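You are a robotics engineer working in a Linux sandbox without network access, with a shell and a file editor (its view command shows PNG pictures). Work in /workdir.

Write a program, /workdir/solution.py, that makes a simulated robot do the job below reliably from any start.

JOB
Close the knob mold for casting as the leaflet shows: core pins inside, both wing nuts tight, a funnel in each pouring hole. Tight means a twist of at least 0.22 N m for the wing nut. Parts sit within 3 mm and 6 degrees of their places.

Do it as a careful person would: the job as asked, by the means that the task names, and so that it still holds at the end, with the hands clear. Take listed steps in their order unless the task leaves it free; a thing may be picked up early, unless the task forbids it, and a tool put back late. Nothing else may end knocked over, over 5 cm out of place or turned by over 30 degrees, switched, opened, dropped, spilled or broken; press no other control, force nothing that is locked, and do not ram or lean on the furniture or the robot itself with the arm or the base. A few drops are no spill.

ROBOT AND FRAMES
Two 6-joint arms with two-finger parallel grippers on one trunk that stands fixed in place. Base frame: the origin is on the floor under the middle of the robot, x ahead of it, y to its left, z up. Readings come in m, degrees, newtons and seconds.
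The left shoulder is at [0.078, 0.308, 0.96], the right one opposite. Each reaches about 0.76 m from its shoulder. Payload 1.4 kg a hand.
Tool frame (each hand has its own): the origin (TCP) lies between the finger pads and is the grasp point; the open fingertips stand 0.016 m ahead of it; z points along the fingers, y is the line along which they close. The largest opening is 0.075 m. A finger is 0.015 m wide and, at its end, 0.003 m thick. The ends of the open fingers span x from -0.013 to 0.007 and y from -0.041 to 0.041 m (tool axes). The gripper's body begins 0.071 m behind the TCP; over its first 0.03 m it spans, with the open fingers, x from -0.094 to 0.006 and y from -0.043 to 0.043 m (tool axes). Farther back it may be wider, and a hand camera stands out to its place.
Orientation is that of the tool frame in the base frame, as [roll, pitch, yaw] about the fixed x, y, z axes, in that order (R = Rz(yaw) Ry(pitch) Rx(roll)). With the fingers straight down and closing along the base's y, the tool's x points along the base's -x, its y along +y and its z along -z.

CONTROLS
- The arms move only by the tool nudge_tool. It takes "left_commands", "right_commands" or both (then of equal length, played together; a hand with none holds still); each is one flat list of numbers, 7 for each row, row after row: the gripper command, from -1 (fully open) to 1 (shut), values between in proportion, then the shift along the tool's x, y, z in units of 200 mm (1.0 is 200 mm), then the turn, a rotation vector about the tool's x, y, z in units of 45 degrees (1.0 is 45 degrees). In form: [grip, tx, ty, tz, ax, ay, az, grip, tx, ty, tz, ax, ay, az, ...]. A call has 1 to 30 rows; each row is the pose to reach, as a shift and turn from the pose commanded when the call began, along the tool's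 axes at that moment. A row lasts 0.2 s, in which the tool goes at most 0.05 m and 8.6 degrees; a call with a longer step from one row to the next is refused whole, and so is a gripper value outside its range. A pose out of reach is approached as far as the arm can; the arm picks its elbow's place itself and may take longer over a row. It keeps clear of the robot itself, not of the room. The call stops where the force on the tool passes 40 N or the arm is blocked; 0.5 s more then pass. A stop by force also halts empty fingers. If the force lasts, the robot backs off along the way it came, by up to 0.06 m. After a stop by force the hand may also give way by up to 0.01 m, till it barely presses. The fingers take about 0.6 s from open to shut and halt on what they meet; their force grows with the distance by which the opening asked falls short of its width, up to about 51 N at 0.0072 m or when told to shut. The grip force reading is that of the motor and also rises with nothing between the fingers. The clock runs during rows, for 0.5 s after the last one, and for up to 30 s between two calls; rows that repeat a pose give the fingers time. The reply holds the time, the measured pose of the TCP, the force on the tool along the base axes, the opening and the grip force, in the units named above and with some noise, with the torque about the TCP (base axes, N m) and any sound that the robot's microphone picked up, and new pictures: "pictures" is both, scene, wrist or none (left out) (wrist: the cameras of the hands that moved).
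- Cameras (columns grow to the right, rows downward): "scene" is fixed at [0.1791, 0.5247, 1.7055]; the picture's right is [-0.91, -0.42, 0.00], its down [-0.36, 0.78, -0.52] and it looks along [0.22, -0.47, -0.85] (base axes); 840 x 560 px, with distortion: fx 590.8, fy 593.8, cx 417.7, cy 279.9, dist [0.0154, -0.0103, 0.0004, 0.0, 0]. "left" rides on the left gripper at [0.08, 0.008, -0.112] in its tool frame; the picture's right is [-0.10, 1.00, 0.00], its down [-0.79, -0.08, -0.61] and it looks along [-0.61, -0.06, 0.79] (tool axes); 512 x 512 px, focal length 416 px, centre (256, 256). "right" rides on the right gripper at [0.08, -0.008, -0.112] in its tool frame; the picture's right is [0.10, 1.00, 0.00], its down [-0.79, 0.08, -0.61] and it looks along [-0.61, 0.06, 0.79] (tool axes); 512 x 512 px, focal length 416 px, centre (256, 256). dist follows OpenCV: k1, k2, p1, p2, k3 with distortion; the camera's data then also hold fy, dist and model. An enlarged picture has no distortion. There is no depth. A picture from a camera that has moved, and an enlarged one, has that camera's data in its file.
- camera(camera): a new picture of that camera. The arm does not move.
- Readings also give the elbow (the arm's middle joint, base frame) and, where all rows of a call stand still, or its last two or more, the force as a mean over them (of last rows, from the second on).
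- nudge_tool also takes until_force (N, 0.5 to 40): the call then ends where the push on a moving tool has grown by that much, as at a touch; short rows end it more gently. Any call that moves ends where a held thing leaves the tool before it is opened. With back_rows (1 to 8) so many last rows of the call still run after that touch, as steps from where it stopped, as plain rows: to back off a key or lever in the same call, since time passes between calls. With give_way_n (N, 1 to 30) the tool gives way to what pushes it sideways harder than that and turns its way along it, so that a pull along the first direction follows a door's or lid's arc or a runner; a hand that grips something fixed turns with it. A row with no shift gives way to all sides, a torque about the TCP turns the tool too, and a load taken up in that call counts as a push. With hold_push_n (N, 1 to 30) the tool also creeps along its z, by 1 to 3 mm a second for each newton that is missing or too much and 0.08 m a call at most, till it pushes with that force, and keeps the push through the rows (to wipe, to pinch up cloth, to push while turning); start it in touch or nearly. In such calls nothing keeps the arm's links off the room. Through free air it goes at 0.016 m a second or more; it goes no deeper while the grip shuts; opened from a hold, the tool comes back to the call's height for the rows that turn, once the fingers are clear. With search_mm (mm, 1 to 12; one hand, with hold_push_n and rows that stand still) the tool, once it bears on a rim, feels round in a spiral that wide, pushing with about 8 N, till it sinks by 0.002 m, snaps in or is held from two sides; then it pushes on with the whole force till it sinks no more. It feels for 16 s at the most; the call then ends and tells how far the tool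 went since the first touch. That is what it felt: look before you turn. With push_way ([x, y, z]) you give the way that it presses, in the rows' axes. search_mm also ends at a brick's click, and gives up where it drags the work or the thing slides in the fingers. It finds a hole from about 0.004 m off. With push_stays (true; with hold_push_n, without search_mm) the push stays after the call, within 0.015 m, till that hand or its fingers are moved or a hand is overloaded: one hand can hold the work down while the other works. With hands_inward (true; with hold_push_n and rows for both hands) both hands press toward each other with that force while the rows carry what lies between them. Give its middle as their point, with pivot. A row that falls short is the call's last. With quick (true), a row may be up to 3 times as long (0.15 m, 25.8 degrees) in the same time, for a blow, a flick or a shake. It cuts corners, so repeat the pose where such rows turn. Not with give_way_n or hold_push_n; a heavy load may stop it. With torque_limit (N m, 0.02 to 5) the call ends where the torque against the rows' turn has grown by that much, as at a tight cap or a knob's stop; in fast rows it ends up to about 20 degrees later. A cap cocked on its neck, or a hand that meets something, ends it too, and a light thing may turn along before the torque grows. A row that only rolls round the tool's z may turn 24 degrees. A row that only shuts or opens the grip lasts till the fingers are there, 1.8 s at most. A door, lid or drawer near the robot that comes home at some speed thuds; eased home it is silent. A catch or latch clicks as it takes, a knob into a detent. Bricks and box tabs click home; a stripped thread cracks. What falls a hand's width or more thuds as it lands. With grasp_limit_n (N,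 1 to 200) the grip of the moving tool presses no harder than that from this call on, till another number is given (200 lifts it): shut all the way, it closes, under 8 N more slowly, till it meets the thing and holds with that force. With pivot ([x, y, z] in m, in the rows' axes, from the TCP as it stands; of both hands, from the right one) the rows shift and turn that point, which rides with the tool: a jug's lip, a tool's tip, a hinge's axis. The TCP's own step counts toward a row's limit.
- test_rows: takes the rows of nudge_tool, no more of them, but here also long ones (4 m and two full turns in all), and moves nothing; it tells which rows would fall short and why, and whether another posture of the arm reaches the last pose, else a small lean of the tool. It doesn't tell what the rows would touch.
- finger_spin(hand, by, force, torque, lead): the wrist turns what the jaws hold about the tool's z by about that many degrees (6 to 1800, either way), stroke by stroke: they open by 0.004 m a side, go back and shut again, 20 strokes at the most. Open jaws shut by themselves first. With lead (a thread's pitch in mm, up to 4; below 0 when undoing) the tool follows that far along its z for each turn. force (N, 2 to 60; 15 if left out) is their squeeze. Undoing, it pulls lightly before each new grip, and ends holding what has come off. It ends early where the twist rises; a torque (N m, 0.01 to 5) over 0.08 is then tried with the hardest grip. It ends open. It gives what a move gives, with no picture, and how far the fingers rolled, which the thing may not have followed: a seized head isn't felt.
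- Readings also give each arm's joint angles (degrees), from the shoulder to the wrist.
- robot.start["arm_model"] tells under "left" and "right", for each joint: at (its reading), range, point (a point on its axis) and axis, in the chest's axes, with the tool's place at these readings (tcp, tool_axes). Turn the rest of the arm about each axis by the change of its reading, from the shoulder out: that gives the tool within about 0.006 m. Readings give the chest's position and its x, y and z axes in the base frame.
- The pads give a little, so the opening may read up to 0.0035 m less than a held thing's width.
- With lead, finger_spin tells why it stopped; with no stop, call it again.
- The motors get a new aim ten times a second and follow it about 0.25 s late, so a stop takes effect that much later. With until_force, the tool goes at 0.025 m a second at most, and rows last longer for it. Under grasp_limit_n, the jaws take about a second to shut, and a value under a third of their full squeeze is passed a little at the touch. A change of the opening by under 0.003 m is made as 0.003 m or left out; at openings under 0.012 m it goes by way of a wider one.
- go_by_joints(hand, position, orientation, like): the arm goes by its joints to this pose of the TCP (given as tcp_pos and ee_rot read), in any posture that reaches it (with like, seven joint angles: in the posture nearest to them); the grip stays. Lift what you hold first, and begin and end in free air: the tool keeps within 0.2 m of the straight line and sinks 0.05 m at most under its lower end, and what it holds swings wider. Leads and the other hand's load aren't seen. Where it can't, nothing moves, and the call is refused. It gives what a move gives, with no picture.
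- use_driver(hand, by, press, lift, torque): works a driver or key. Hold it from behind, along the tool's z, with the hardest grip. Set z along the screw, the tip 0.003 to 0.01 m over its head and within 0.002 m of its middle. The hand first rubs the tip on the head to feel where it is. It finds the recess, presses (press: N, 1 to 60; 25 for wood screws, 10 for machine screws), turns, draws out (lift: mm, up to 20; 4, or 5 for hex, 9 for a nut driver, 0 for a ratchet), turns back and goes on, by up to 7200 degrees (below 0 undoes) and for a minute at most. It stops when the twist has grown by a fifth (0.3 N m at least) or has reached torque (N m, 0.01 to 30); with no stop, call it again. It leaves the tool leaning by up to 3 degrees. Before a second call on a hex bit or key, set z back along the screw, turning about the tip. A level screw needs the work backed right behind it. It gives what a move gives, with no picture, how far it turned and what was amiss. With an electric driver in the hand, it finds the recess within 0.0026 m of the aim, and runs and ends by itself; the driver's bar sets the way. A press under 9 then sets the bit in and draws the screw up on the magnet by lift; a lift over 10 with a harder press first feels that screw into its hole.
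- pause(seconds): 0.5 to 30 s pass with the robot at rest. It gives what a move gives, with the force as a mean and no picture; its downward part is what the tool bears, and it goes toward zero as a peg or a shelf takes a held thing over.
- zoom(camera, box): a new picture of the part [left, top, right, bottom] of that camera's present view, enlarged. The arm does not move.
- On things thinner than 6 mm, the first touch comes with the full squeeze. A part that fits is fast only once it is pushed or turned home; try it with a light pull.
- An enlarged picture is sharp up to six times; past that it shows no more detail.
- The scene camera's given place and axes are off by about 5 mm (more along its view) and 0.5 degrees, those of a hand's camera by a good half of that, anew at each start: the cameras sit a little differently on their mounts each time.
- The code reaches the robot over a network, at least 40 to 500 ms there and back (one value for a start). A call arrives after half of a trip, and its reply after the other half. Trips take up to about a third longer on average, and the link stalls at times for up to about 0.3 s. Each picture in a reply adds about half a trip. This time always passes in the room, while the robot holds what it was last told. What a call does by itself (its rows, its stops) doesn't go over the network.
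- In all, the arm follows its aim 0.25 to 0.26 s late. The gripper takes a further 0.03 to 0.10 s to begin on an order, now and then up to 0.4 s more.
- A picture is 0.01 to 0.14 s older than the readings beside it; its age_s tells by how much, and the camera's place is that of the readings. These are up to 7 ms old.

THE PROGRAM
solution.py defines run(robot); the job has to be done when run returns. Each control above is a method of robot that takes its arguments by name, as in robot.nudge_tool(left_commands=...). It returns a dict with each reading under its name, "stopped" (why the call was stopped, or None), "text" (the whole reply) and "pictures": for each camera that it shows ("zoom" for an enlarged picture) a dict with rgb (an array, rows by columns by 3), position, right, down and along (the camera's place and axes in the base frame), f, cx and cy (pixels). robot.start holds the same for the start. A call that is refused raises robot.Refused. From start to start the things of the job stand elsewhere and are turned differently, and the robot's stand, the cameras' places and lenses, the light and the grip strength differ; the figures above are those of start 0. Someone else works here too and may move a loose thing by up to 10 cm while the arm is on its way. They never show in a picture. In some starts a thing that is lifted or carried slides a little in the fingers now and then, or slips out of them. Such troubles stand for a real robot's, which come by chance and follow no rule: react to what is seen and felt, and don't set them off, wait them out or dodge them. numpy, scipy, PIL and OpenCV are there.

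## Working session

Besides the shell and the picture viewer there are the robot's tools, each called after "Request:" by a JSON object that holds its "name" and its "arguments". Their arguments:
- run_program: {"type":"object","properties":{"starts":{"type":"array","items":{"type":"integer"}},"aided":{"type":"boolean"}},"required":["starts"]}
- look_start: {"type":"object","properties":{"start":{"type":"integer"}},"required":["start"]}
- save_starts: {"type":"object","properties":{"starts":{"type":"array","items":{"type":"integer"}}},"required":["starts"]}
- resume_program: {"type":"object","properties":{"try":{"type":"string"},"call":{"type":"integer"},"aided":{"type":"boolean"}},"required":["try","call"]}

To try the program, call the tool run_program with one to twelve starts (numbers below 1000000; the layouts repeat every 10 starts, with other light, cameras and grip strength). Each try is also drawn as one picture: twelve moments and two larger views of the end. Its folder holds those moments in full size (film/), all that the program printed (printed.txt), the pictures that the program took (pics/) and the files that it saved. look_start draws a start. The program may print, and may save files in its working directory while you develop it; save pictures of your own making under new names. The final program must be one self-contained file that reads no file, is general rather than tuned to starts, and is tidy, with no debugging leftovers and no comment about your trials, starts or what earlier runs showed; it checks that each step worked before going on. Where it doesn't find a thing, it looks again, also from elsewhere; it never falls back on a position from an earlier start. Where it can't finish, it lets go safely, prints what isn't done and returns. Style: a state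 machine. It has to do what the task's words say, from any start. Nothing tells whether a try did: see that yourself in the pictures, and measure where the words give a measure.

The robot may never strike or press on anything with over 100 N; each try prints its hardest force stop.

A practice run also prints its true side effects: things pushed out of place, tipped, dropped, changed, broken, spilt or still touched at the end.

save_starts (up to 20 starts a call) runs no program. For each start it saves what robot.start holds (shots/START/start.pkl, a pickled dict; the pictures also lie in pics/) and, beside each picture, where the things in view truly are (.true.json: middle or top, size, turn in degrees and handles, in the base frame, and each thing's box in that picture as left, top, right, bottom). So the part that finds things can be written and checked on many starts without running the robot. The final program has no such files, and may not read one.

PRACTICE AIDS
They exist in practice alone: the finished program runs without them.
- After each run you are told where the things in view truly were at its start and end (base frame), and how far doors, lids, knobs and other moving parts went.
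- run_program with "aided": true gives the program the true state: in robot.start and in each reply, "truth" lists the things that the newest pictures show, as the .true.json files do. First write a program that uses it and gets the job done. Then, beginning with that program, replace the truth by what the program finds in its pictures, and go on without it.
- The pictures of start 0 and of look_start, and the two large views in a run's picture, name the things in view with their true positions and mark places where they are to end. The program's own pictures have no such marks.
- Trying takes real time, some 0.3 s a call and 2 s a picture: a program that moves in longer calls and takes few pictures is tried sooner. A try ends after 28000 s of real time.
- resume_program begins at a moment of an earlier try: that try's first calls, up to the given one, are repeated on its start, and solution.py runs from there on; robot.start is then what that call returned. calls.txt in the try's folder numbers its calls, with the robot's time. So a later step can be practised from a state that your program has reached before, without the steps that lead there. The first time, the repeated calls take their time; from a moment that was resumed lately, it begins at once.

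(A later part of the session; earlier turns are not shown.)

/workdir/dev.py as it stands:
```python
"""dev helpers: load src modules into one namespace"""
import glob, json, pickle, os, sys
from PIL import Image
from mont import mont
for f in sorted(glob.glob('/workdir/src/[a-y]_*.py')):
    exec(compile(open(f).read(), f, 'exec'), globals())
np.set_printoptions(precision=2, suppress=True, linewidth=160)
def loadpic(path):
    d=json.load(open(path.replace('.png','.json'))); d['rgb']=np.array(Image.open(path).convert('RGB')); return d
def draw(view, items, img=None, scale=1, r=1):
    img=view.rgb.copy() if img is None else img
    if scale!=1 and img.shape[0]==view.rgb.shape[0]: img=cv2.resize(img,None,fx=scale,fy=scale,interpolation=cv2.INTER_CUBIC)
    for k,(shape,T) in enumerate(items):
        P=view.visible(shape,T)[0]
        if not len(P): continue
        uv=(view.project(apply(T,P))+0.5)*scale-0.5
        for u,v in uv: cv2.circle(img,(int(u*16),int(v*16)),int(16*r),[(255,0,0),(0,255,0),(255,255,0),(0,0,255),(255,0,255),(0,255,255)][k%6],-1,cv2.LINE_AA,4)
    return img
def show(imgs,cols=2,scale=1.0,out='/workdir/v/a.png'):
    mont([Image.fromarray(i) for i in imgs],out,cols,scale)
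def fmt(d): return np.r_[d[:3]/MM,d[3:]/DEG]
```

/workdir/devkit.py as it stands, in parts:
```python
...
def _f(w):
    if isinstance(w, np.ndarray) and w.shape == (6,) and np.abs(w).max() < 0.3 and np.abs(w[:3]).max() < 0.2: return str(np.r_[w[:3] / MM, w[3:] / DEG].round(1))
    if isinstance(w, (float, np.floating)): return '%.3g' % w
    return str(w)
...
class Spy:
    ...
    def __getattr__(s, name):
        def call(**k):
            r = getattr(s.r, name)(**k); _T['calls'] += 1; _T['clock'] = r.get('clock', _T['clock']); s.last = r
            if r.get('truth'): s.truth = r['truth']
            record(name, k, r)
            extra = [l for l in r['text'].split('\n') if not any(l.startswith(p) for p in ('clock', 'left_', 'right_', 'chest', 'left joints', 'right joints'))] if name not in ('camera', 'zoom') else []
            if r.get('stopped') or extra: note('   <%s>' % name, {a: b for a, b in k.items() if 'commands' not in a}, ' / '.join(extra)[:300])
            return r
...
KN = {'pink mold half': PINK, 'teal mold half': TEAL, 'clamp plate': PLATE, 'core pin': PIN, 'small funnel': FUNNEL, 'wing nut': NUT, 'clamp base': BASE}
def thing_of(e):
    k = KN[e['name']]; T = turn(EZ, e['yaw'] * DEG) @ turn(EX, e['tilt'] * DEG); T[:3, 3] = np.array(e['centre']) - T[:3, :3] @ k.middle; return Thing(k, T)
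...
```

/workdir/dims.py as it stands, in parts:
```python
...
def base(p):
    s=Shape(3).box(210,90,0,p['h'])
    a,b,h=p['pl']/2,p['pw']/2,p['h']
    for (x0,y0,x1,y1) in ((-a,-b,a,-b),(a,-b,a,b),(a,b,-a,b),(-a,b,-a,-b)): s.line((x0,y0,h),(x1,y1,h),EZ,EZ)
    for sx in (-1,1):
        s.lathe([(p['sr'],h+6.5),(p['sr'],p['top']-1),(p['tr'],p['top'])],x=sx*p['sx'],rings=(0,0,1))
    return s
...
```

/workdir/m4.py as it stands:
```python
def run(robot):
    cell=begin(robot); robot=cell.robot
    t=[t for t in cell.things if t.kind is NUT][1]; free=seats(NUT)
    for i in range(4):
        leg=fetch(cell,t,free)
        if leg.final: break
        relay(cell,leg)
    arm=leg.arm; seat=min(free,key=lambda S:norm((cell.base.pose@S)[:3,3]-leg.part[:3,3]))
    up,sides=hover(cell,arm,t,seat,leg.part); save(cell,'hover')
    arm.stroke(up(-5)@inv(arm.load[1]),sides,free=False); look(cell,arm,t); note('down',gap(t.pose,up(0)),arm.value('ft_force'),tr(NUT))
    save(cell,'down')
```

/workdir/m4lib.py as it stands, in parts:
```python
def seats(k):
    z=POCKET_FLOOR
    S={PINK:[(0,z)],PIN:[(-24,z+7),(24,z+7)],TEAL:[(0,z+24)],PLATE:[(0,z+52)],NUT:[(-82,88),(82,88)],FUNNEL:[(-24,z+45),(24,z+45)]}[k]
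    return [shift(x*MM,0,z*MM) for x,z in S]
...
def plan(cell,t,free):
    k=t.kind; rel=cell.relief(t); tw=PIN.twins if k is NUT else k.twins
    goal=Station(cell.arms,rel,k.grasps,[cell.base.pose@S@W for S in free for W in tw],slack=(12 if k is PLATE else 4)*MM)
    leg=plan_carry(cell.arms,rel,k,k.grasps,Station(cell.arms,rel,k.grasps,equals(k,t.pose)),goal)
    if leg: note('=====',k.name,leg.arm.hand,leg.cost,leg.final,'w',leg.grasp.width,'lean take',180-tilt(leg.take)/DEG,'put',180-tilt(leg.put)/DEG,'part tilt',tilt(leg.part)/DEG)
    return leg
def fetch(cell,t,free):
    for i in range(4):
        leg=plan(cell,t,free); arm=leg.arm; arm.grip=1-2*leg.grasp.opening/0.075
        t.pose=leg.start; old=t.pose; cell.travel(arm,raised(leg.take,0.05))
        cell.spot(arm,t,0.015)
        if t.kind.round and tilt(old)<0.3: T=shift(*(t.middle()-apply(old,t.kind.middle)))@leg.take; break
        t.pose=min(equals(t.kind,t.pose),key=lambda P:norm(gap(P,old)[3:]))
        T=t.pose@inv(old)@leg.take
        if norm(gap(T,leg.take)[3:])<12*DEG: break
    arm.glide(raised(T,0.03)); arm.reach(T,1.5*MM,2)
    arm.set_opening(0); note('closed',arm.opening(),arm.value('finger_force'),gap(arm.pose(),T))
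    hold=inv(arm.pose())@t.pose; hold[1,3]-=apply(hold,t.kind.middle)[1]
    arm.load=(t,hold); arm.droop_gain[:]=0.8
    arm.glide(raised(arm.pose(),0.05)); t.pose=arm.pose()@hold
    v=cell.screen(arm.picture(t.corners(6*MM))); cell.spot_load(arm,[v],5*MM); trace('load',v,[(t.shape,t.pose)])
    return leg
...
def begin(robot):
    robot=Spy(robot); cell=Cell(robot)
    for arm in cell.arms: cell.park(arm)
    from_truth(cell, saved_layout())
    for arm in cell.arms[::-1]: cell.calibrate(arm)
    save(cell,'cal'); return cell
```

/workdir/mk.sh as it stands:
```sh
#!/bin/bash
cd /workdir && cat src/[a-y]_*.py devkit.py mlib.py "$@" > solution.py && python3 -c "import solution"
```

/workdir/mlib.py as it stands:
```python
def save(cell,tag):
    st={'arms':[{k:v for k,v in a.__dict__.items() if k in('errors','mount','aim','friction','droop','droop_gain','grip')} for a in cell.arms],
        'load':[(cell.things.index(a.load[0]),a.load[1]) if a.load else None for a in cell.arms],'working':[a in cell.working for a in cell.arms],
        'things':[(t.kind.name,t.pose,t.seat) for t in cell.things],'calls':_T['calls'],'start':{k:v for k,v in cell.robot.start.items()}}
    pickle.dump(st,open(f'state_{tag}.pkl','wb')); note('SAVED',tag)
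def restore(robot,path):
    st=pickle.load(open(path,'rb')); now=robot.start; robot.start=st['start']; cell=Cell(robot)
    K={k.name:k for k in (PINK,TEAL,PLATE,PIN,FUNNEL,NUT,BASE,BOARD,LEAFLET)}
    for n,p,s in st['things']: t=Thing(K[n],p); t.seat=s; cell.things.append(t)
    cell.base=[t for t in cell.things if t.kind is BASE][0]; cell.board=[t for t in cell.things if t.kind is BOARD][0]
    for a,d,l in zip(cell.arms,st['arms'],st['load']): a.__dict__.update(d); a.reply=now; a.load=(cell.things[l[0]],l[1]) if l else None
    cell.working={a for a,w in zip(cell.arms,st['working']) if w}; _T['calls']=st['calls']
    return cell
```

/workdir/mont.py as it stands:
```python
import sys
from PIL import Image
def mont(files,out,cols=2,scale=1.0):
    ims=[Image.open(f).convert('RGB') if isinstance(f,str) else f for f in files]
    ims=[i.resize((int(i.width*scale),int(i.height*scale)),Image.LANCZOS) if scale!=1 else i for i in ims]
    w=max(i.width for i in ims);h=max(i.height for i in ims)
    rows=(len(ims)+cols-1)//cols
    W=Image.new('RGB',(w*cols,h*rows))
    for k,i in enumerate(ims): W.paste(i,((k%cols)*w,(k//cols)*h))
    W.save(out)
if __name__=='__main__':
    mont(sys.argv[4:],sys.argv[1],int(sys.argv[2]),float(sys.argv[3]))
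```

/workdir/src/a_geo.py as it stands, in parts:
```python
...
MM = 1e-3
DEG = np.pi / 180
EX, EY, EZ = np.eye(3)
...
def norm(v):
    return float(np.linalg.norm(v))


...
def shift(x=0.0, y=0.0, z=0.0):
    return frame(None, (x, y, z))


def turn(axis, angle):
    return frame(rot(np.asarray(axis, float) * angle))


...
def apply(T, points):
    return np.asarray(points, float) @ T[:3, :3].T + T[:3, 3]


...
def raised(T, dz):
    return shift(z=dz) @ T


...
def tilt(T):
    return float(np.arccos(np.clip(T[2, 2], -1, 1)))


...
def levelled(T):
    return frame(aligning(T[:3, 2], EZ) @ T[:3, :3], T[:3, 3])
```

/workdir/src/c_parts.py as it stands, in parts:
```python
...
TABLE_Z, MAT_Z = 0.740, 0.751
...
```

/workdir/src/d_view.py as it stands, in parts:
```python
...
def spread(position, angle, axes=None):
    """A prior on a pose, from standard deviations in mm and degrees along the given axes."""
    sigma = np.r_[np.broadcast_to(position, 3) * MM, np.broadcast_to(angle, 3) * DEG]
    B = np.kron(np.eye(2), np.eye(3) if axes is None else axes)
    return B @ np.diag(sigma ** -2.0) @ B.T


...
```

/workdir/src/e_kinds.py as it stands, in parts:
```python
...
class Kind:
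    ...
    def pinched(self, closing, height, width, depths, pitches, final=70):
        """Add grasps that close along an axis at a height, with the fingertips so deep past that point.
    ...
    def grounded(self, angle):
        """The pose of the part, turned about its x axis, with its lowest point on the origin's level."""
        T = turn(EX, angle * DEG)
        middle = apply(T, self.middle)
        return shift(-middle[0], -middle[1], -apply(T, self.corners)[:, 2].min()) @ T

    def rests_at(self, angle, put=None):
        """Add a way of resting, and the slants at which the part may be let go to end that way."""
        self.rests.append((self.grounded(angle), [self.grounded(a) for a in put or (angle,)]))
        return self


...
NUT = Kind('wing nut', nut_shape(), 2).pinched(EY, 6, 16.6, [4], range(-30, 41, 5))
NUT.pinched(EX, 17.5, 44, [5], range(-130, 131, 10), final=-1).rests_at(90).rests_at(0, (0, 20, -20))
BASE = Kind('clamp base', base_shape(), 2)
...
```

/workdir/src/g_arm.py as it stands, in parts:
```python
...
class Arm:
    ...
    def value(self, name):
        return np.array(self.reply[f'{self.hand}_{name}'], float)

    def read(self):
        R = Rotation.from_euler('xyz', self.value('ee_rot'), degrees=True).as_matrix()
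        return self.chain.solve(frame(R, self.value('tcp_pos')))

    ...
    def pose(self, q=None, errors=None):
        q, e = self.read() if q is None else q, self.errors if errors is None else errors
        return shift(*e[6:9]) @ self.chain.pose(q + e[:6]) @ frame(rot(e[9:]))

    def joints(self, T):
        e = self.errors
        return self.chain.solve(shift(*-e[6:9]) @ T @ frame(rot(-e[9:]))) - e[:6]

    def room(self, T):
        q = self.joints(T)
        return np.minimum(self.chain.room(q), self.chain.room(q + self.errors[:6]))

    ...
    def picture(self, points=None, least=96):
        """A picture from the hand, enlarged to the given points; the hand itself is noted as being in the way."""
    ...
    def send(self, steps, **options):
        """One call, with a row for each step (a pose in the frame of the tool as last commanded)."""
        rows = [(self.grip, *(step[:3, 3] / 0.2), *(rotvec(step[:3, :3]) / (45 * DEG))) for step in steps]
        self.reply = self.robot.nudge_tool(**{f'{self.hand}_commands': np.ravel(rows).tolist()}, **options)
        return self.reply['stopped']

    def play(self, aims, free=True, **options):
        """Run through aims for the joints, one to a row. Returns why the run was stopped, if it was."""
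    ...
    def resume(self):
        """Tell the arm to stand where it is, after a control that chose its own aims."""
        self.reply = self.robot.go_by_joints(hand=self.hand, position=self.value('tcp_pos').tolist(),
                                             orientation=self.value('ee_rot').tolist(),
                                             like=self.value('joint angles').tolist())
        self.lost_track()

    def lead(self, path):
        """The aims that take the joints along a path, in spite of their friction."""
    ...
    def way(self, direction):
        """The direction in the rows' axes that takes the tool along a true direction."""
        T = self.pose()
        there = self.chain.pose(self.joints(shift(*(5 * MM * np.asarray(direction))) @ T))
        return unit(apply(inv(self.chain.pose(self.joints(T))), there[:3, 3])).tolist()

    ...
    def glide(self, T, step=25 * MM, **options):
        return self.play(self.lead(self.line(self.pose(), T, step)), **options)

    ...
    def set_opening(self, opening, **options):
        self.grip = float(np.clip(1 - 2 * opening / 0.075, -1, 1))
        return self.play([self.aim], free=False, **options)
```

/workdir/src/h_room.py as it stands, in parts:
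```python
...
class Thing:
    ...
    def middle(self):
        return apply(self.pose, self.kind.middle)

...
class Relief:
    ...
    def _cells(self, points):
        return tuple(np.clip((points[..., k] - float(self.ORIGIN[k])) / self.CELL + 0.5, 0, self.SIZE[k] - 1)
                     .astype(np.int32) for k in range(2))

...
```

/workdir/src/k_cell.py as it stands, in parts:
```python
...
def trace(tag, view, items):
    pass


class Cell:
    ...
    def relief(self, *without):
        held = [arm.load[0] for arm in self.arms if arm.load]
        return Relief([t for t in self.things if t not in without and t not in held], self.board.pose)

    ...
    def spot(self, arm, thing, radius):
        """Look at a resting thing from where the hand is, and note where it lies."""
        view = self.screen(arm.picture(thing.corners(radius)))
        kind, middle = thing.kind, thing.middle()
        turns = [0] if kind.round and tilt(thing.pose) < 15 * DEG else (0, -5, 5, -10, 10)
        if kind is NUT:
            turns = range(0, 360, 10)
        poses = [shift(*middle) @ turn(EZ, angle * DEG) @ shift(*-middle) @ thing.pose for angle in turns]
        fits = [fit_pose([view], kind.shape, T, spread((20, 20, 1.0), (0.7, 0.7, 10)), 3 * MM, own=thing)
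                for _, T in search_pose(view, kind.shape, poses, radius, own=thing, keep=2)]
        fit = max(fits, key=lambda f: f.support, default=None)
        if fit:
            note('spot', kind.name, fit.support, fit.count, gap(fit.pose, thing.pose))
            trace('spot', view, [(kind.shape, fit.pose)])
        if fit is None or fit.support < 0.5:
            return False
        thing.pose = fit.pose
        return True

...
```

View /workdir/v/a.png

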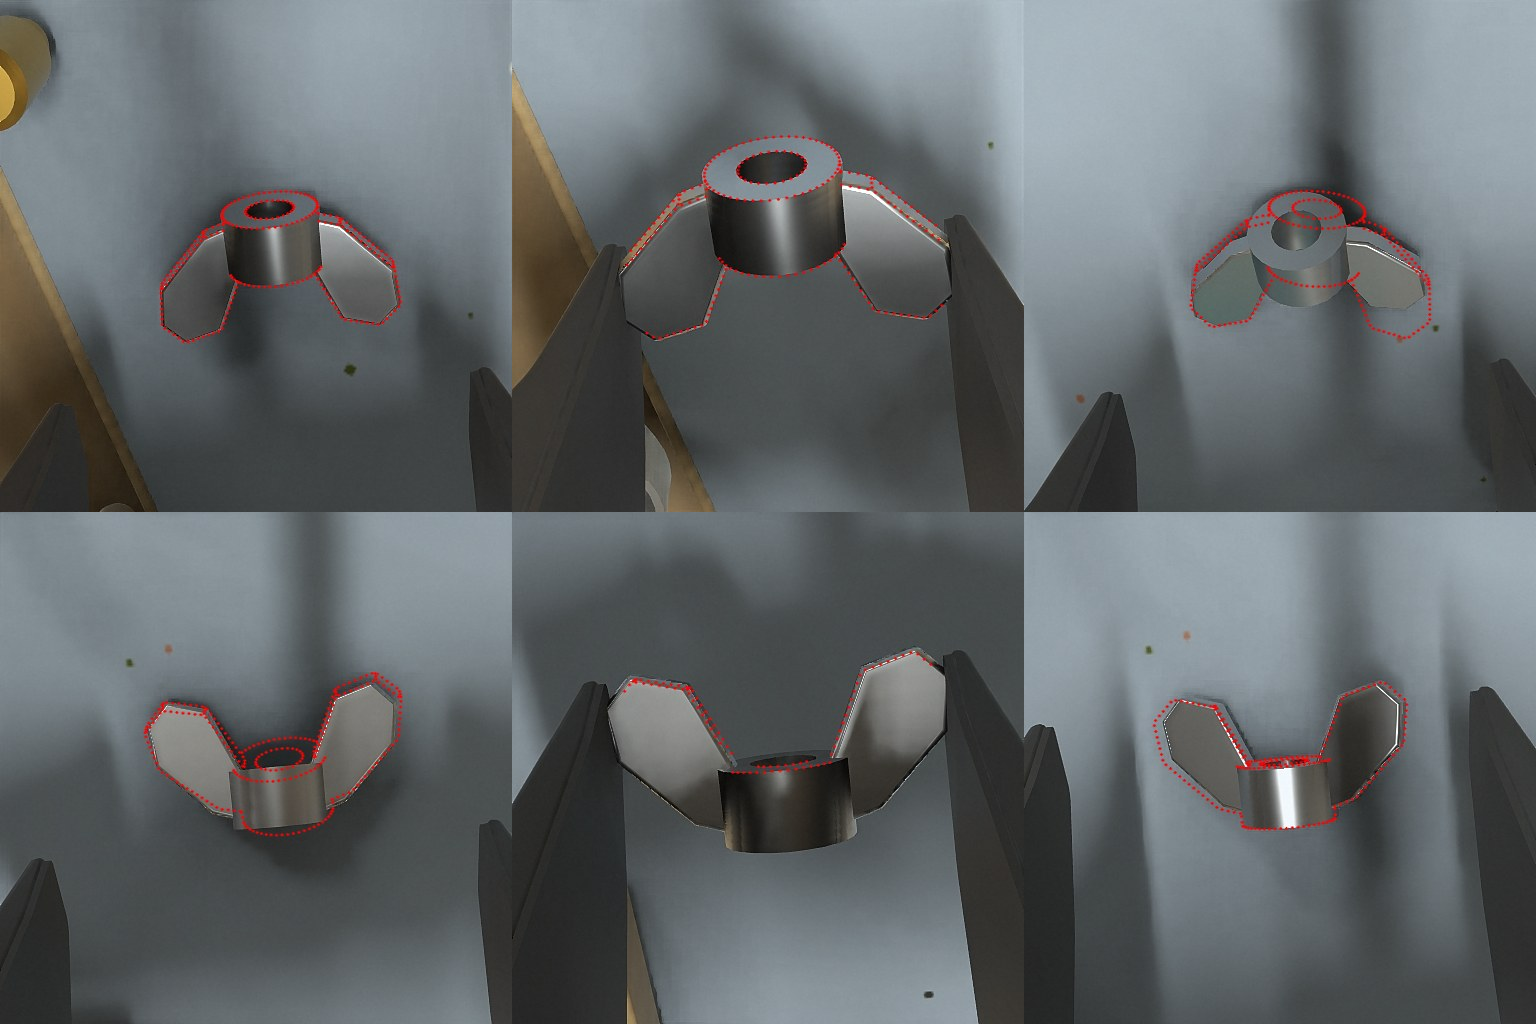

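```bash
cd /workdir && sed -i "s/'chest', 'left joints'/'chest', 'head pan', 'left joints'/" devkit.py && cat > t.py <<'E'
from dev import *
exec(open('devkit.py').read()); exec(open('mlib.py').read()); exec(open('m4lib.py').read())
def note(*w): print(*[_f(x) for x in w])
class R: start=None
cell=restore(R,'runs/014_start27/state_cal.pkl')
t=[t for t in cell.things if t.kind is NUT][1]
import collections
print(len(NUT.grasps), [(round(g.width*1000),round(g.opening*1000),round(np.degrees(np.arctan2(g.pose[1,2],-g.pose[2,2]))),round(np.degrees(np.arctan2(g.pose[0,2],-g.pose[2,2]))),round(g.pose[2,0],1)) for g in NUT.grasps if g.cost<1])
for i in range(4):
    t0=time.time(); leg=plan(cell,t,seats(NUT)); print(time.time()-t0, leg.part[:3,3], leg.part[:3,2])
    if leg.final: break
    t.pose=leg.part
    if tilt(t.pose)<0.7: t.pose=levelled(t.pose); t.pose[2,3]=MAT_Z
E
python3 t.py
```

```text
84 [(17, 31, 0, -30, np.float64(0.5)), (17, 31, 0, -25, np.float64(0.4)), (17, 31, 0, -20, np.float64(0.3)), (17, 31, 0, -15, np.float64(0.3)), (17, 31, 0, -10, np.float64(0.2)), (17, 31, 0, -5, np.float64(0.1)), (17, 31, 0, 0, np.float64(0.0)), (17, 31, 0, 5, np.float64(-0.1)), (17, 31, 0, 10, np.float64(-0.2)), (17, 31, 0, 15, np.float64(-0.3)), (17, 31, 0, 20, np.float64(-0.3)), (17, 31, 0, 25, np.float64(-0.4)), (17, 31, 0, 30, np.float64(-0.5)), (17, 31, 0, 35, np.float64(-0.6)), (17, 31, 0, 40, np.float64(-0.6)), (44, 58, 130, 180, np.float64(0.8)), (44, 58, 120, 180, np.float64(0.9)), (44, 58, 110, 180, np.float64(0.9)), (44, 58, 100, 180, np.float64(1.0)), (44, 58, 90, 0, np.float64(1.0)), (44, 58, 80, 0, np.float64(1.0)), (44, 58, 70, 0, np.float64(0.9)), (44, 58, 60, 0, np.float64(0.9)), (44, 58, 50, 0, np.float64(0.8)), (44, 58, 40, 0, np.float64(0.6)), (44, 58, 30, 0, np.float64(0.5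)), (44, 58, 20, 0, np.float64(0.3)), (44, 58, 10, 0, np.float64(0.2)), (44, 58, 0, 0, np.float64(0.0)), (44, 58, -10, 0, np.float64(-0.2)), (44, 58, -20, 0, np.float64(-0.3)), (44, 58, -30, 0, np.float64(-0.5)), (44, 58, -40, 0, np.float64(-0.6)), (44, 58, -50, 0, np.float64(-0.8)), (44, 58, -60, 0, np.float64(-0.9)), (44, 58, -70, 0, np.float64(-0.9)), (44, 58, -80, 0, np.float64(-1.0)), (44, 58, -90, 0, np.float64(-1.0)), (44, 58, -100, 180, np.float64(-1.0)), (44, 58, -110, 180, np.float64(-0.9)), (44, 58, -120, 180, np.float64(-0.9)), (44, 58, -130, 180, np.float64(-0.8))]
===== wing nut left 15 False w 0.044 lean take 0 put 0 part tilt 90
1.8973703384399414 [0.46 0.24 0.76] [0. 1. 0.]
===== wing nut left 8.97 False w 0.044 lean take 30 put 40 part tilt 20
1.7870368957519531 [0.49 0.16 0.75] [ 0.   -0.34  0.94]
===== wing nut left 0 True w 0.0166 lean take 0 put 0 part tilt 0
0.16492462158203125 [0.38 0.17 0.84] [0. 0. 1.]
```

```bash
cd /workdir && python3 - <<'E'
s=open('src/e_kinds.py').read()
s=s.replace("NUT.pinched(EX, 17.5, 44, [5], range(-130, 131, 10), final=-1).rests_at(90).rests_at(0, (0, 20, -20))","NUT.pinched(EX, 17.5, 44, [5, 2], range(-130, 131, 10), final=-1).rests_at(90).rests_at(0, (0, 20, -20))")
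open('src/e_kinds.py','w').write(s)
s=open('src/k_cell.py').read()
s=s.replace("""        poses = [shift(*middle) @ turn(EZ, angle * DEG) @ shift(*-middle) @ thing.pose for angle in turns]
""","""        poses = [shift(*middle) @ turn(EZ, angle * DEG) @ shift(*-middle) @ thing.pose for angle in turns]
        if kind is NUT:
            poses = [shift(*middle[:2], MAT_Z) @ turn(EZ, a * DEG) @ kind.grounded(b) for a in turns for b in (0, 90, 117)]
""")
s=s.replace("spread((20, 20, 1.0), (0.7, 0.7, 10)), 3 * MM, own=thing)","spread((20, 20, 1.0), 8 if kind is NUT else (0.7, 0.7, 10)), 3 * MM, own=thing)")
open('src/k_cell.py','w').write(s)
s=open('m4lib.py').read()
s=s.replace("    k=t.kind; rel=cell.relief(t); tw=","    k=t.kind; rel=cell.relief(t); c=apply(t.pose,k.corners); t.pose=raised(t.pose,-(c[:,2]-rel.height[rel._cells(c)]).min()); tw=")
open('m4lib.py','w').write(s)
s=open('m4.py').read()
s=s.replace("cell=begin(robot); robot=cell.robot","robot=Spy(robot); cell=restore(robot,'/workdir/runs/014_start27/state_cal.pkl')")
open('m4.py','w').write(s)
E
./mk.sh m4lib.py m4.py
cat > lg.sh <<'E'
#!/bin/bash
# last run's log
d=$(ls -d /workdir/runs/* | tail -${2:-1} | head -1); echo $d; cut -c1-${1:-230} $d/log.txt
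E
chmod +x lg.sh
```

```text
(no output)
```

Request:
{"name": "resume_program", "arguments": {"try": "014_start27", "call": 32, "aided": true}}

```text
start 27: the program ran to its end; ended at 188 s after 46 calls; force stops 0; side effects: km base is still touched; picture: runs/015_start27/film.png
truly, at the start (base frame, m): pink mold half middle [0.245, 0.315, 0.765], turned 51.0 degrees; teal mold half middle [0.507, 0.372, 0.765], turned -13.0 degrees; clamp plate middle [0.485, -0.105, 0.766], turned -90.0 degrees; core pin middle [0.417, 0.311, 0.766], turned -25.0 degrees; small funnel middle [0.387, -0.221, 0.773], turned -106.0 degrees; core pin middle [0.242, 0.13, 0.766], turned -57.0 degrees; small funnel middle [0.216, 0.028, 0.762], turned 160.0 degrees; wing nut middle [0.304, -0.131, 0.759], turned -162.0 degrees; wing nut middle [0.271, 0.084, 0.759], turned -11.0 degrees; clamp base middle [0.375, 0.085, 0.795], turned -90.0 degrees; mold project board middle [0.385, 0.085, 0.755], turned -90.0 degrees; mold leaflet middle [0.691, -0.016, 0.873], turned -82.0 degrees; green t-shirt middle [0.565, -0.424, 0.775], its own corners (two of the hem, then the upper outer ends) [[0.522, -0.424, 0.745], [0.565, -0.44, 0.745], [0.614, -0.504, 0.745], [0.554, -0.318, 0.747]], the middle of its top edge [0.616, -0.399, 0.745], 20% lying open
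truly, at the end (base frame, m): pink mold half middle [0.245, 0.315, 0.765], turned 51.0 degrees; teal mold half middle [0.507, 0.372, 0.765], turned -13.0 degrees; clamp plate middle [0.485, -0.105, 0.766], turned -90.0 degrees; core pin middle [0.417, 0.311, 0.766], turned -25.0 degrees; small funnel middle [0.387, -0.221, 0.773], turned -106.0 degrees; core pin middle [0.242, 0.13, 0.766], turned -57.0 degrees; small funnel middle [0.216, 0.028, 0.762], turned 160.0 degrees; wing nut middle [0.306, -0.131, 0.759], turned -162.0 degrees; wing nut middle [0.346, -0.086, 0.762], turned -144.0 degrees; clamp base middle [0.375, 0.085, 0.795], turned -90.0 degrees; mold project board middle [0.385, 0.085, 0.755], turned -90.0 degrees; mold leaflet middle [0.691, -0.016, 0.873], turned -82.0 degrees; green t-shirt middle [0.565, -0.424, 0.775], its own corners (two of the hem, then the upper outer ends) [[0.522, -0.424, 0.745], [0.565, -0.44, 0.745], [0.614, -0.504, 0.745], [0.554, -0.318, 0.747]], the middle of its top edge [0.616, -0.399, 0.745], 20% lying open; shirt basket middle [0.57, -0.42, 0.765], turned -90.0 degrees
```

```bash
cd /workdir && ./lg.sh; python3 mont.py v/a.png 4 0.7 runs/015_start27/t*.jpg
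```

```text
/workdir/runs/015_start27
[32 0s] ===== wing nut right 9.5 False w 0.044 lean take 40 put 30 part tilt 20
[36 119s] spot wing nut 0.843 254 [-0. 0. 0. -0.59 -3.08 0.01]
[40 126s] closed 0.0425 54.2 [-0. 0.4 0.2 0.1 -0.4 0.2]
[42 127s] load 0.779 228 [0.8 0.4 -1.7 0.4 -0.2 -1.1]
[46 140s] relay [-2.3 0.8 1.5 0.8 1.2 -0.2] [1.8 -1.2 4. ]
[49 143s] spot wing nut 0.829 208 [0.7 -0.2 1.8 2.3 -1.5 -0.2]
[49 143s] truth [[306.0, -131.0, 759.0, -162.0, 90], [264.0, -53.0, 762.0, -150.0, 0]]
[49 143s] ===== wing nut left 0.0272 True w 0.0166 lean take 2.89 put 5 part tilt 0
[52 154s] spot wing nut 0.0379 245 [-0.02 0. 0.01 0.74 1.33 0.87]
[55 159s] closed 0 39.0 [1.9 -1.7 0.3 -0.4 0.1 0.3]
[57 160s] load 0.046 93 [-1.6 0.4 -1. 1.8 2.8 0.8]
[60 167s] load 0.306 109 [0.9 2.3 0.1 1.4 -1.5 0.8]
[63 171s] load 0.197 110 [-1.1 -0.4 -0.1 -0.5 -2.5 1.1]
[63 171s] hover [0.8 1.3 0.7 0.1 -0.3 -0. ] read [-0.04 -0.6 -0.23]
[66 174s] load 0.282 114 [0. 0.1 0.4 1.3 -0. -1.1]
[66 174s] hover [0.6 -0.8 0.5 -0.1 -0.1 -0.1] read [0.58 -0.98 0.18]
[69 177s] load 0.257 115 [-0.4 0.4 0.3 1. -1.7 -1.5]
[69 177s] hover [-0.4 -0.8 -0.2 -0. 0.2 -0.1] read [-0.11 -0.51 -0.12]
[72 180s] load 0.355 113 [0. 0.4 -0.2 1.6 -0.7 -1.1]
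[72 180s] hover [-0.8 0.4 0.5 -0. -0.1 0.1] read [-0.71 0.07 0.74]
[75 184s] load 0.217 112 [0.1 0.6 0.1 0.4 0.3 -1.6]
[75 184s] hover [0.3 -0.8 0.4 -0. -0.4 -0. ] read [0.51 -0.08 0.14]
[75 184s] SAVED hover
[78 187s] load 0.266 115 [0.6 0. -0.6 0.5 0.8 -0.8]
[78 187s] down [-0.2 0.4 -1.8 0.4 -0.1 -0. ] [0.1 -0.9 5.5] [[306.0, -131.0, 759.0, -162.0, 90], [346.0, -86.0, 762.0, -144.0, 0]]
[78 187s] SAVED down
```

```bash
cd /workdir && python3 - <<'E'
s=open('m4lib.py').read()
s=s.replace("        cell.spot(arm,t,0.015)\n        if t.kind.round and tilt(old)","""        if not cell.spot(arm,t,0.015):
            arm.glide(raised(arm.pose(),0.1)); cell.robot.camera(camera='scene')
            c=[thing_of(e) for e in cell.robot.truth if KN.get(e['name']) is t.kind]
            c=[x for x in c if all(norm(x.middle()-o.middle())>0.012 for o in cell.things if o is not t and o.kind is t.kind)]
            t.pose=min(c,key=lambda x:norm(x.middle()-t.middle())).pose; note('refound by truth'); continue
        if t.kind.round and tilt(old)""")
open('m4lib.py','w').write(s)
s=open('devkit.py').read()
s=s.replace("and np.abs(w).max() < 0.3 and np.abs(w[:3]).max() < 0.2:","and np.abs(w).max() < 3.2 and np.abs(w[:3]).max() < 0.12:")
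open('devkit.py','w').write(s)
E
./mk.sh m4lib.py m4.py
```

```text
(no output)
```

Request:
{"name": "resume_program", "arguments": {"try": "014_start27", "call": 32, "aided": true}}

```text
start 27: the program ran to its end; ended at 191 s after 44 calls; force stops 0; side effects: km nut1 is still touched; picture: runs/016_start27/film.png
truly, at the start (base frame, m): pink mold half middle [0.245, 0.315, 0.765], turned 51.0 degrees; teal mold half middle [0.507, 0.372, 0.765], turned -13.0 degrees; clamp plate middle [0.485, -0.105, 0.766], turned -90.0 degrees; core pin middle [0.417, 0.311, 0.766], turned -25.0 degrees; small funnel middle [0.387, -0.221, 0.773], turned -106.0 degrees; core pin middle [0.242, 0.13, 0.766], turned -57.0 degrees; small funnel middle [0.216, 0.028, 0.762], turned 160.0 degrees; wing nut middle [0.304, -0.131, 0.759], turned -162.0 degrees; wing nut middle [0.271, 0.084, 0.759], turned -11.0 degrees; clamp base middle [0.375, 0.085, 0.795], turned -90.0 degrees; mold project board middle [0.385, 0.085, 0.755], turned -90.0 degrees; mold leaflet middle [0.691, -0.016, 0.873], turned -82.0 degrees; green t-shirt middle [0.565, -0.424, 0.775], its own corners (two of the hem, then the upper outer ends) [[0.522, -0.424, 0.745], [0.565, -0.44, 0.745], [0.614, -0.504, 0.745], [0.554, -0.318, 0.747]], the middle of its top edge [0.616, -0.399, 0.745], 20% lying open
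truly, at the end (base frame, m): pink mold half middle [0.245, 0.315, 0.765], turned 51.0 degrees; teal mold half middle [0.507, 0.372, 0.765], turned -13.0 degrees; clamp plate middle [0.485, -0.105, 0.766], turned -90.0 degrees; core pin middle [0.417, 0.311, 0.766], turned -25.0 degrees; small funnel middle [0.387, -0.221, 0.773], turned -106.0 degrees; core pin middle [0.242, 0.13, 0.766], turned -57.0 degrees; small funnel middle [0.216, 0.028, 0.762], turned 160.0 degrees; wing nut middle [0.306, -0.131, 0.759], turned -162.0 degrees; wing nut middle [0.375, 0.166, 0.851], turned -90.0 degrees; clamp base middle [0.375, 0.085, 0.795], turned -90.0 degrees; mold project board middle [0.385, 0.085, 0.755], turned -90.0 degrees; mold leaflet middle [0.691, -0.016, 0.873], turned -82.0 degrees; green t-shirt middle [0.565, -0.424, 0.775], its own corners (two of the hem, then the upper outer ends) [[0.522, -0.424, 0.745], [0.565, -0.44, 0.745], [0.614, -0.504, 0.745], [0.554, -0.318, 0.747]], the middle of its top edge [0.616, -0.399, 0.745], 20% lying open; shirt basket middle [0.57, -0.42, 0.765], turned -90.0 degrees
```

```bash
cd /workdir && ./lg.sh | tail -n +9; python3 mont.py v/a.png 4 0.7 $(ls runs/016_start27/t*.jpg | tail -8)
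```

```text
[48 141s] ===== wing nut left 0.00672 True w 0.0166 lean take 2.87 put 0 part tilt 0
[51 153s] spot wing nut 0 144 [15.8 13.9 -0.7 -1.8 -2.8 12.8]
[53 156s] refound by truth
[53 156s] ===== wing nut left 0 True w 0.0166 lean take 0 put 0 part tilt 0
[55 163s] spot wing nut 0.68 215 [-0.2 -4.1 0.3 1.1 2.9 179.7]
[59 169s] closed 0.0156 54.6 [-0.4 -1.4 1.4 -0.2 0. 0.1]
[61 170s] load 0.789 155 [0.7 -0.1 -3.7 0.3 0.7 0. ]
[67 180s] hover [-0.2 2.4 0.1 -0.1 -0. -0.1] read [-1.52 0.29 -1.01]
[70 183s] hover [-0.7 -1. 0.3 -0. 0.1 -0.3] read [-0.69 -0.9 0.49]
[73 186s] hover [0.1 -0.2 -0.1 0. -0. -0.1] read [0.17 -0.32 0.07]
[73 186s] SAVED hover
[76 190s] down [-0.2 -0.4 0.2 0.2 -0.2 -0. ] [0.8 -1.6 6.1] [[306.0, -131.0, 759.0, -162.0, 90], [375.0, 166.0, 851.0, -90.0, 0]]
[76 190s] SAVED down
```

View /workdir/v/a.png

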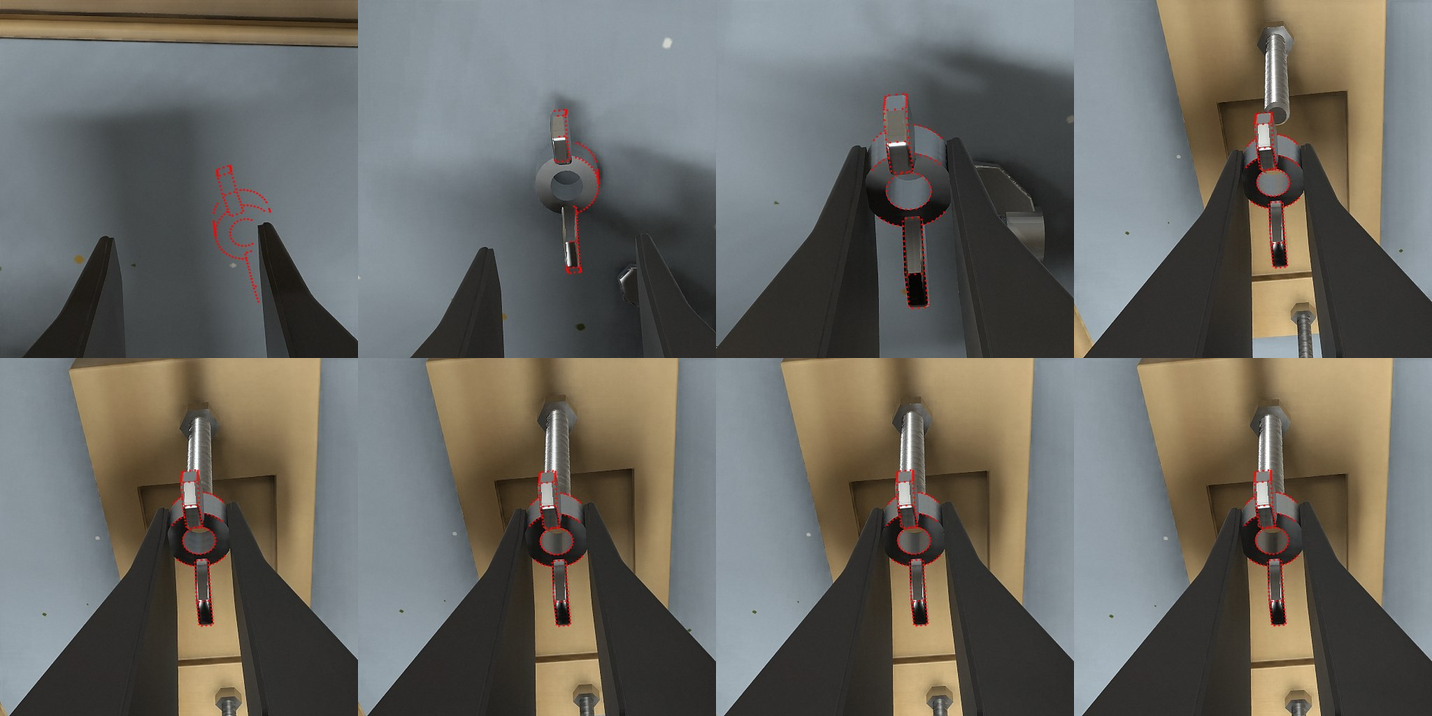

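```bash
cd /workdir && cat > m5.py <<'E'
def st(cell,arm,tag):
    cell.robot.camera(camera=arm.hand)
    n=[e for e in cell.robot.truth if e['name']=='wing nut' and e['centre'][2]>0.8]; b=[e for e in cell.robot.truth if 'base' in e['name']]
    note(tag,'tcp',(arm.pose()[:3,3]/MM).round(1).tolist(),'F',arm.value('ft_force').tolist(),'M',arm.value('wrist_torque').tolist(),[(e['centre'],e['yaw'],e['tilt']) for e in n+b])
def run(robot):
    robot=Spy(robot); cell=restore(robot,'/workdir/runs/016_start27/state_down.pkl')
    arm=cell.arms[0]; t,hold=arm.load; C=arm.pose()@hold; c=C[:3,3]
    T0=arm.pose(arm.aim); about=lambda a,dz=0:shift(*c)@turn(EZ,-a*DEG)@shift(*-c)@raised(arm.pose() if 0 else T1,dz)
    T1=raised(arm.pose(),-0.006)
    note('room',[round(arm.room(about(a))/DEG) for a in range(-180,181,30)])
    for a in range(0,150,30):
        arm.play(arm.lead(arm.joints(np.array([about(x) for x in np.linspace(a,a+30,5)[1:]]))),free=False); st(cell,arm,a+30)
    save(cell,'turned')
    arm.play([arm.read()],free=False); arm.glide(raised(arm.pose(),0.008),3*MM,free=False); st(cell,arm,'pull')
    arm.glide(raised(T1,0.006) if 0 else about(150,0.005),3*MM,free=False)
    arm.set_opening(0.06); st(cell,arm,'open'); arm.glide(raised(arm.pose(),0.04)); st(cell,arm,'up')
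    arm.load=None; save(cell,'up')
    v=arm.picture(np.array([c+(0.03,0.03,0.03),c-(0.03,0.03,0.0)])); trace('end',v,[])
E
./mk.sh m4lib.py m5.py
```

```text
(no output)
```

Request:
{"name": "resume_program", "arguments": {"try": "016_start27", "call": 76, "aided": true}}

```text
start 27: the program crashed; ended at 198 s after 9 calls; force stops 0; side effects: km nut1 is still touched; picture: runs/017_start27/film.png
truly, at the start (base frame, m): pink mold half middle [0.245, 0.315, 0.765], turned 51.0 degrees; teal mold half middle [0.507, 0.372, 0.765], turned -13.0 degrees; clamp plate middle [0.485, -0.105, 0.766], turned -90.0 degrees; core pin middle [0.417, 0.311, 0.766], turned -25.0 degrees; small funnel middle [0.387, -0.221, 0.773], turned -106.0 degrees; core pin middle [0.242, 0.13, 0.766], turned -57.0 degrees; small funnel middle [0.216, 0.028, 0.762], turned 160.0 degrees; wing nut middle [0.304, -0.131, 0.759], turned -162.0 degrees; wing nut middle [0.271, 0.084, 0.759], turned -11.0 degrees; clamp base middle [0.375, 0.085, 0.795], turned -90.0 degrees; mold project board middle [0.385, 0.085, 0.755], turned -90.0 degrees; mold leaflet middle [0.691, -0.016, 0.873], turned -82.0 degrees; green t-shirt middle [0.565, -0.424, 0.775], its own corners (two of the hem, then the upper outer ends) [[0.522, -0.424, 0.745], [0.565, -0.44, 0.745], [0.614, -0.504, 0.745], [0.554, -0.318, 0.747]], the middle of its top edge [0.616, -0.399, 0.745], 20% lying open
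truly, at the end (base frame, m): pink mold half middle [0.245, 0.315, 0.765], turned 51.0 degrees; teal mold half middle [0.507, 0.372, 0.765], turned -13.0 degrees; clamp plate middle [0.485, -0.105, 0.766], turned -90.0 degrees; core pin middle [0.417, 0.311, 0.766], turned -25.0 degrees; small funnel middle [0.387, -0.221, 0.773], turned -106.0 degrees; core pin middle [0.242, 0.13, 0.766], turned -57.0 degrees; small funnel middle [0.216, 0.028, 0.762], turned 160.0 degrees; wing nut middle [0.306, -0.131, 0.759], turned -162.0 degrees; wing nut middle [0.375, 0.167, 0.847], turned -149.0 degrees; clamp base middle [0.375, 0.085, 0.795], turned -90.0 degrees; mold project board middle [0.385, 0.085, 0.755], turned -90.0 degrees; mold leaflet middle [0.691, -0.016, 0.873], turned -82.0 degrees; green t-shirt middle [0.565, -0.424, 0.775], its own corners (two of the hem, then the upper outer ends) [[0.522, -0.424, 0.745], [0.565, -0.44, 0.745], [0.614, -0.504, 0.745], [0.554, -0.318, 0.747]], the middle of its top edge [0.616, -0.399, 0.745], 20% lying open; shirt basket middle [0.57, -0.42, 0.765], turned -90.0 degrees
Traceback (most recent call last):
  File "solution.py", line 1412, in run
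    arm.play(arm.lead(arm.joints(np.array([about(x) for x in np.linspace(a,a+30,5)[1:]]))),free=False); st(cell,arm,a+30)
    ~~~~~~~~^^^^^^^^^^^^^^^^^^^^^^^^^^^^^^^^^^^^^^^^^^^^^^^^^^^^^^^^^^^^^^^^^^^^^^^^^^^^^^^^^^^^^^^^^^
  File "solution.py", line 819, in play
    stopped = self.send([back @ self.chain.pose(q) for q in rows[first:first + 30]], **options)
  File "solution.py", line 804, in send
    self.reply = self.robot.nudge_tool(**{f'{self.hand}_commands': np.ravel(rows).tolist()}, **options)
                 ~~~~~~~~~~~~~~~~~~~~~^^^^^^^^^^^^^^^^^^^^^^^^^^^^^^^^^^^^^^^^^^^^^^^^^^^^^^^^^^^^^^^^^
  File "solution.py", line 1298, in call
    r = getattr(s.r, name)(**k); _T['calls'] += 1; _T['clock'] = r.get('clock', _T['clock']); s.last = r
Refused: row 1 steps farther than a row can; nothing moved
```

```bash
cd /workdir && ./lg.sh
```

```text
/workdir/runs/017_start27
[76 0s] room [8, 38, 39, 38, 37, 38, 40, 30, -1, -34, -58, -24, 8]
[78 192s] 30 tcp [373.6, 165.5, 849.2] F [0.9, 1.0, -0.1] M [-0.1, 0.02, 0.11] [([0.374, 0.167, 0.847], -119.0, 0), ([0.375, 0.085, 0.795], -90.0, 0)]
[80 194s] 60 tcp [374.6, 167.7, 849.0] F [0.2, 0.5, 1.6] M [-0.13, 0.04, 0.06] [([0.375, 0.167, 0.847], -149.0, 0), ([0.375, 0.085, 0.795], -90.0, 0)]
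[81 196s] <nudge_tool> {} left hand out of reach, approached as far as the arm can: row 1 (row 1: joint 6 at its end (1 is at the shoulder); short by 0.001 m and 7.0 degrees)
[82 196s] 90 tcp [374.4, 167.6, 849.2] F [0.6, -2.0, 1.1] M [-0.03, 0.06, 0.1] [([0.375, 0.167, 0.847], -149.0, 0), ([0.375, 0.085, 0.795], -90.0, 0)]
[83 197s] <nudge_tool> {} left hand out of reach, approached as far as the arm can: row 1 (row 1: joint 6 at its end (1 is at the shoulder); short by 0.004 m and 7.0 degrees)
[84 197s] 120 tcp [373.9, 167.1, 849.2] F [1.6, -2.4, 2.2] M [0.19, 0.25, 0.17] [([0.375, 0.167, 0.847], -149.0, 0), ([0.375, 0.085, 0.795], -90.0, 0)]
```

```bash
cd /workdir && python3 - <<'E'
s=open('m5.py').read()
open('m4lib.py','a').write(s[:s.index('def run(')])
E
cat > m5.py <<'E'
def run(robot):
    robot=Spy(robot); cell=restore(robot,'/workdir/runs/016_start27/state_down.pkl')
    arm=cell.arms[0]; t,hold=arm.load; C=arm.pose()@hold; c=C[:3,3]
    arm.send([np.eye(4)]*3,hold_push_n=10,search_mm=3,push_way=arm.way(-EZ)); st(cell,arm,'search')
    arm.set_opening(0.035); st(cell,arm,'open'); arm.send([shift(z=-0.02),shift(z=-0.04)]); arm.resume(); st(cell,arm,'up')
    arm.load=None; save(cell,'up')
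    T=arm.pose(); R=levelled(T@turn(EX,np.pi))@turn(EX,np.pi); R[:3,3]=0
    c=(cell.base.pose@shift(-0.082,0,0.084))[:3,3]; note(c)
    arm.set_opening(0)
    z=0.0
    at=lambda a,h,r=0.016:shift(*(c+(r*np.cos(a),r*np.sin(a),h)))@R@shift(z=-0.0155)
    arm.glide(at(0,0.04)); arm.glide(at(0,0.014),8*MM); st(cell,arm,'in')
    for n in range(4):
        path=arm.joints(np.array([at(-2*np.pi*(i+1)/15,0.014-0.00125*(2*n+(i+1)/15)) for i in range(30)]))
        arm.play(arm.lead(path),free=False); st(cell,arm,n)
    v=arm.picture(np.array([c+(0.03,0.03,0.03),c-(0.03,0.03,0.0)])); trace('end',v,[])
    arm.glide(raised(arm.pose(),0.04)); st(cell,arm,'up')
E
./mk.sh m4lib.py m5.py
```

```text
(no output)
```

Request:
{"name": "resume_program", "arguments": {"try": "016_start27", "call": 76, "aided": true}}

```text
start 27: the program ran to its end; ended at 248 s after 22 calls; force stops 0; side effects: none; picture: runs/018_start27/film.png
truly, at the start (base frame, m): pink mold half middle [0.245, 0.315, 0.765], turned 51.0 degrees; teal mold half middle [0.507, 0.372, 0.765], turned -13.0 degrees; clamp plate middle [0.485, -0.105, 0.766], turned -90.0 degrees; core pin middle [0.417, 0.311, 0.766], turned -25.0 degrees; small funnel middle [0.387, -0.221, 0.773], turned -106.0 degrees; core pin middle [0.242, 0.13, 0.766], turned -57.0 degrees; small funnel middle [0.216, 0.028, 0.762], turned 160.0 degrees; wing nut middle [0.304, -0.131, 0.759], turned -162.0 degrees; wing nut middle [0.271, 0.084, 0.759], turned -11.0 degrees; clamp base middle [0.375, 0.085, 0.795], turned -90.0 degrees; mold project board middle [0.385, 0.085, 0.755], turned -90.0 degrees; mold leaflet middle [0.691, -0.016, 0.873], turned -82.0 degrees; green t-shirt middle [0.565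, -0.424, 0.775], its own corners (two of the hem, then the upper outer ends) [[0.522, -0.424, 0.745], [0.565, -0.44, 0.745], [0.614, -0.504, 0.745], [0.554, -0.318, 0.747]], the middle of its top edge [0.616, -0.399, 0.745], 20% lying open
truly, at the end (base frame, m): pink mold half middle [0.245, 0.315, 0.765], turned 51.0 degrees; teal mold half middle [0.507, 0.372, 0.765], turned -13.0 degrees; clamp plate middle [0.485, -0.105, 0.766], turned -90.0 degrees; core pin middle [0.417, 0.311, 0.766], turned -25.0 degrees; small funnel middle [0.387, -0.221, 0.773], turned -106.0 degrees; core pin middle [0.242, 0.13, 0.766], turned -57.0 degrees; small funnel middle [0.216, 0.028, 0.762], turned 160.0 degrees; wing nut middle [0.306, -0.131, 0.759], turned -162.0 degrees; wing nut middle [0.369, 0.181, 0.847], turned -105.0 degrees; clamp base middle [0.379, 0.099, 0.795], turned -83.0 degrees; mold project board middle [0.385, 0.085, 0.755], turned -90.0 degrees; mold leaflet middle [0.691, -0.016, 0.873], turned -82.0 degrees; green t-shirt middle [0.565, -0.424, 0.775], its own corners (two of the hem, then the upper outer ends) [[0.522, -0.424, 0.745], [0.565, -0.44, 0.745], [0.614, -0.504, 0.745], [0.554, -0.318, 0.747]], the middle of its top edge [0.616, -0.399, 0.745], 20% lying open; shirt basket middle [0.57, -0.42, 0.765], turned -90.0 degrees
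```

```bash
cd /workdir && ./lg.sh 400
```

```text
/workdir/runs/018_start27
[77 208s] <nudge_tool> {'hold_push_n': 10, 'search_mm': 3, 'push_way': [0.0950512867415544, -0.0551151479833518, 0.9939454579359714]} the left tool went since the first touch: [0.0, 0.0, -0.0003]
[78 208s] search tcp [373.4, 164.8, 847.4] F [2.8, 0.0, 9.0] M [0.11, 0.42, 0.03] [([0.375, 0.167, 0.847], -90.0, 0), ([0.375, 0.085, 0.795], -90.0, 0)]
[80 210s] open tcp [367.9, 164.9, 834.7] F [1.3, 0.1, 0.6] M [0.07, 0.02, 0.0] [([0.375, 0.167, 0.847], -90.0, 0), ([0.376, 0.085, 0.795], -90.0, 0)]
[83 212s] up tcp [363.0, 169.6, 862.6] F [-0.6, 0.2, -0.3] M [-0.01, 0.01, -0.03] [([0.373, 0.168, 0.847], -90.0, 0), ([0.374, 0.086, 0.795], -89.0, 0)]
[83 212s] SAVED up
[83 212s] [0.37 0.17 0.83]
[87 217s] in tcp [389.7, 166.5, 861.4] F [-2.2, 0.5, 0.6] M [0.02, 0.04, 0.04] [([0.373, 0.168, 0.847], -91.0, 0), ([0.374, 0.086, 0.795], -89.0, 0)]
[89 224s] 0 tcp [391.3, 165.8, 861.4] F [-4.4, 3.3, -0.5] M [-0.04, 0.0, -0.03] [([0.373, 0.168, 0.847], -94.0, 0), ([0.375, 0.086, 0.795], -88.0, 0)]
[91 231s] 1 tcp [392.0, 165.0, 859.0] F [-3.6, 1.2, -0.3] M [-0.05, -0.04, -0.07] [([0.373, 0.169, 0.847], -94.0, 0), ([0.376, 0.087, 0.795], -88.0, 0)]
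[93 238s] 2 tcp [390.6, 164.9, 856.6] F [-2.8, 2.8, -0.2] M [-0.06, 0.0, -0.05] [([0.37, 0.175, 0.847], -91.0, 0), ([0.38, 0.094, 0.795], -83.0, 0)]
[95 246s] 3 tcp [390.9, 164.8, 854.1] F [-0.5, 0.0, -0.8] M [0.02, -0.01, -0.04] [([0.369, 0.181, 0.847], -105.0, 0), ([0.379, 0.099, 0.795], -83.0, 0)]
[98 248s] up tcp [391.5, 164.4, 896.0] F [1.2, 0.1, -1.9] M [-0.02, -0.05, -0.04] [([0.369, 0.181, 0.847], -105.0, 0), ([0.379, 0.099, 0.795], -83.0, 0)]
```

```bash
cd /workdir && ls runs/018_start27/pics | head -30; python3 - <<'E'
import glob
from PIL import Image
from mont import mont
fs=sorted(glob.glob('runs/018_start27/pics/*left.png'))[-7:-1]
mont([Image.open(f).crop((130,130,390,390)).resize((450,450)) for f in fs],'v/a.png',3,1.0)
E
```

```text
103_zoom.json
103_zoom.png
106_left.json
106_left.png
108_left.json
108_left.png
111_left.json
111_left.png
115_left.json
115_left.png
118_left.json
118_left.png
120_left.json
120_left.png
123_left.json
123_left.png
125_left.json
125_left.png
126_zoom.json
126_zoom.png
128_left.json
128_left.png
```

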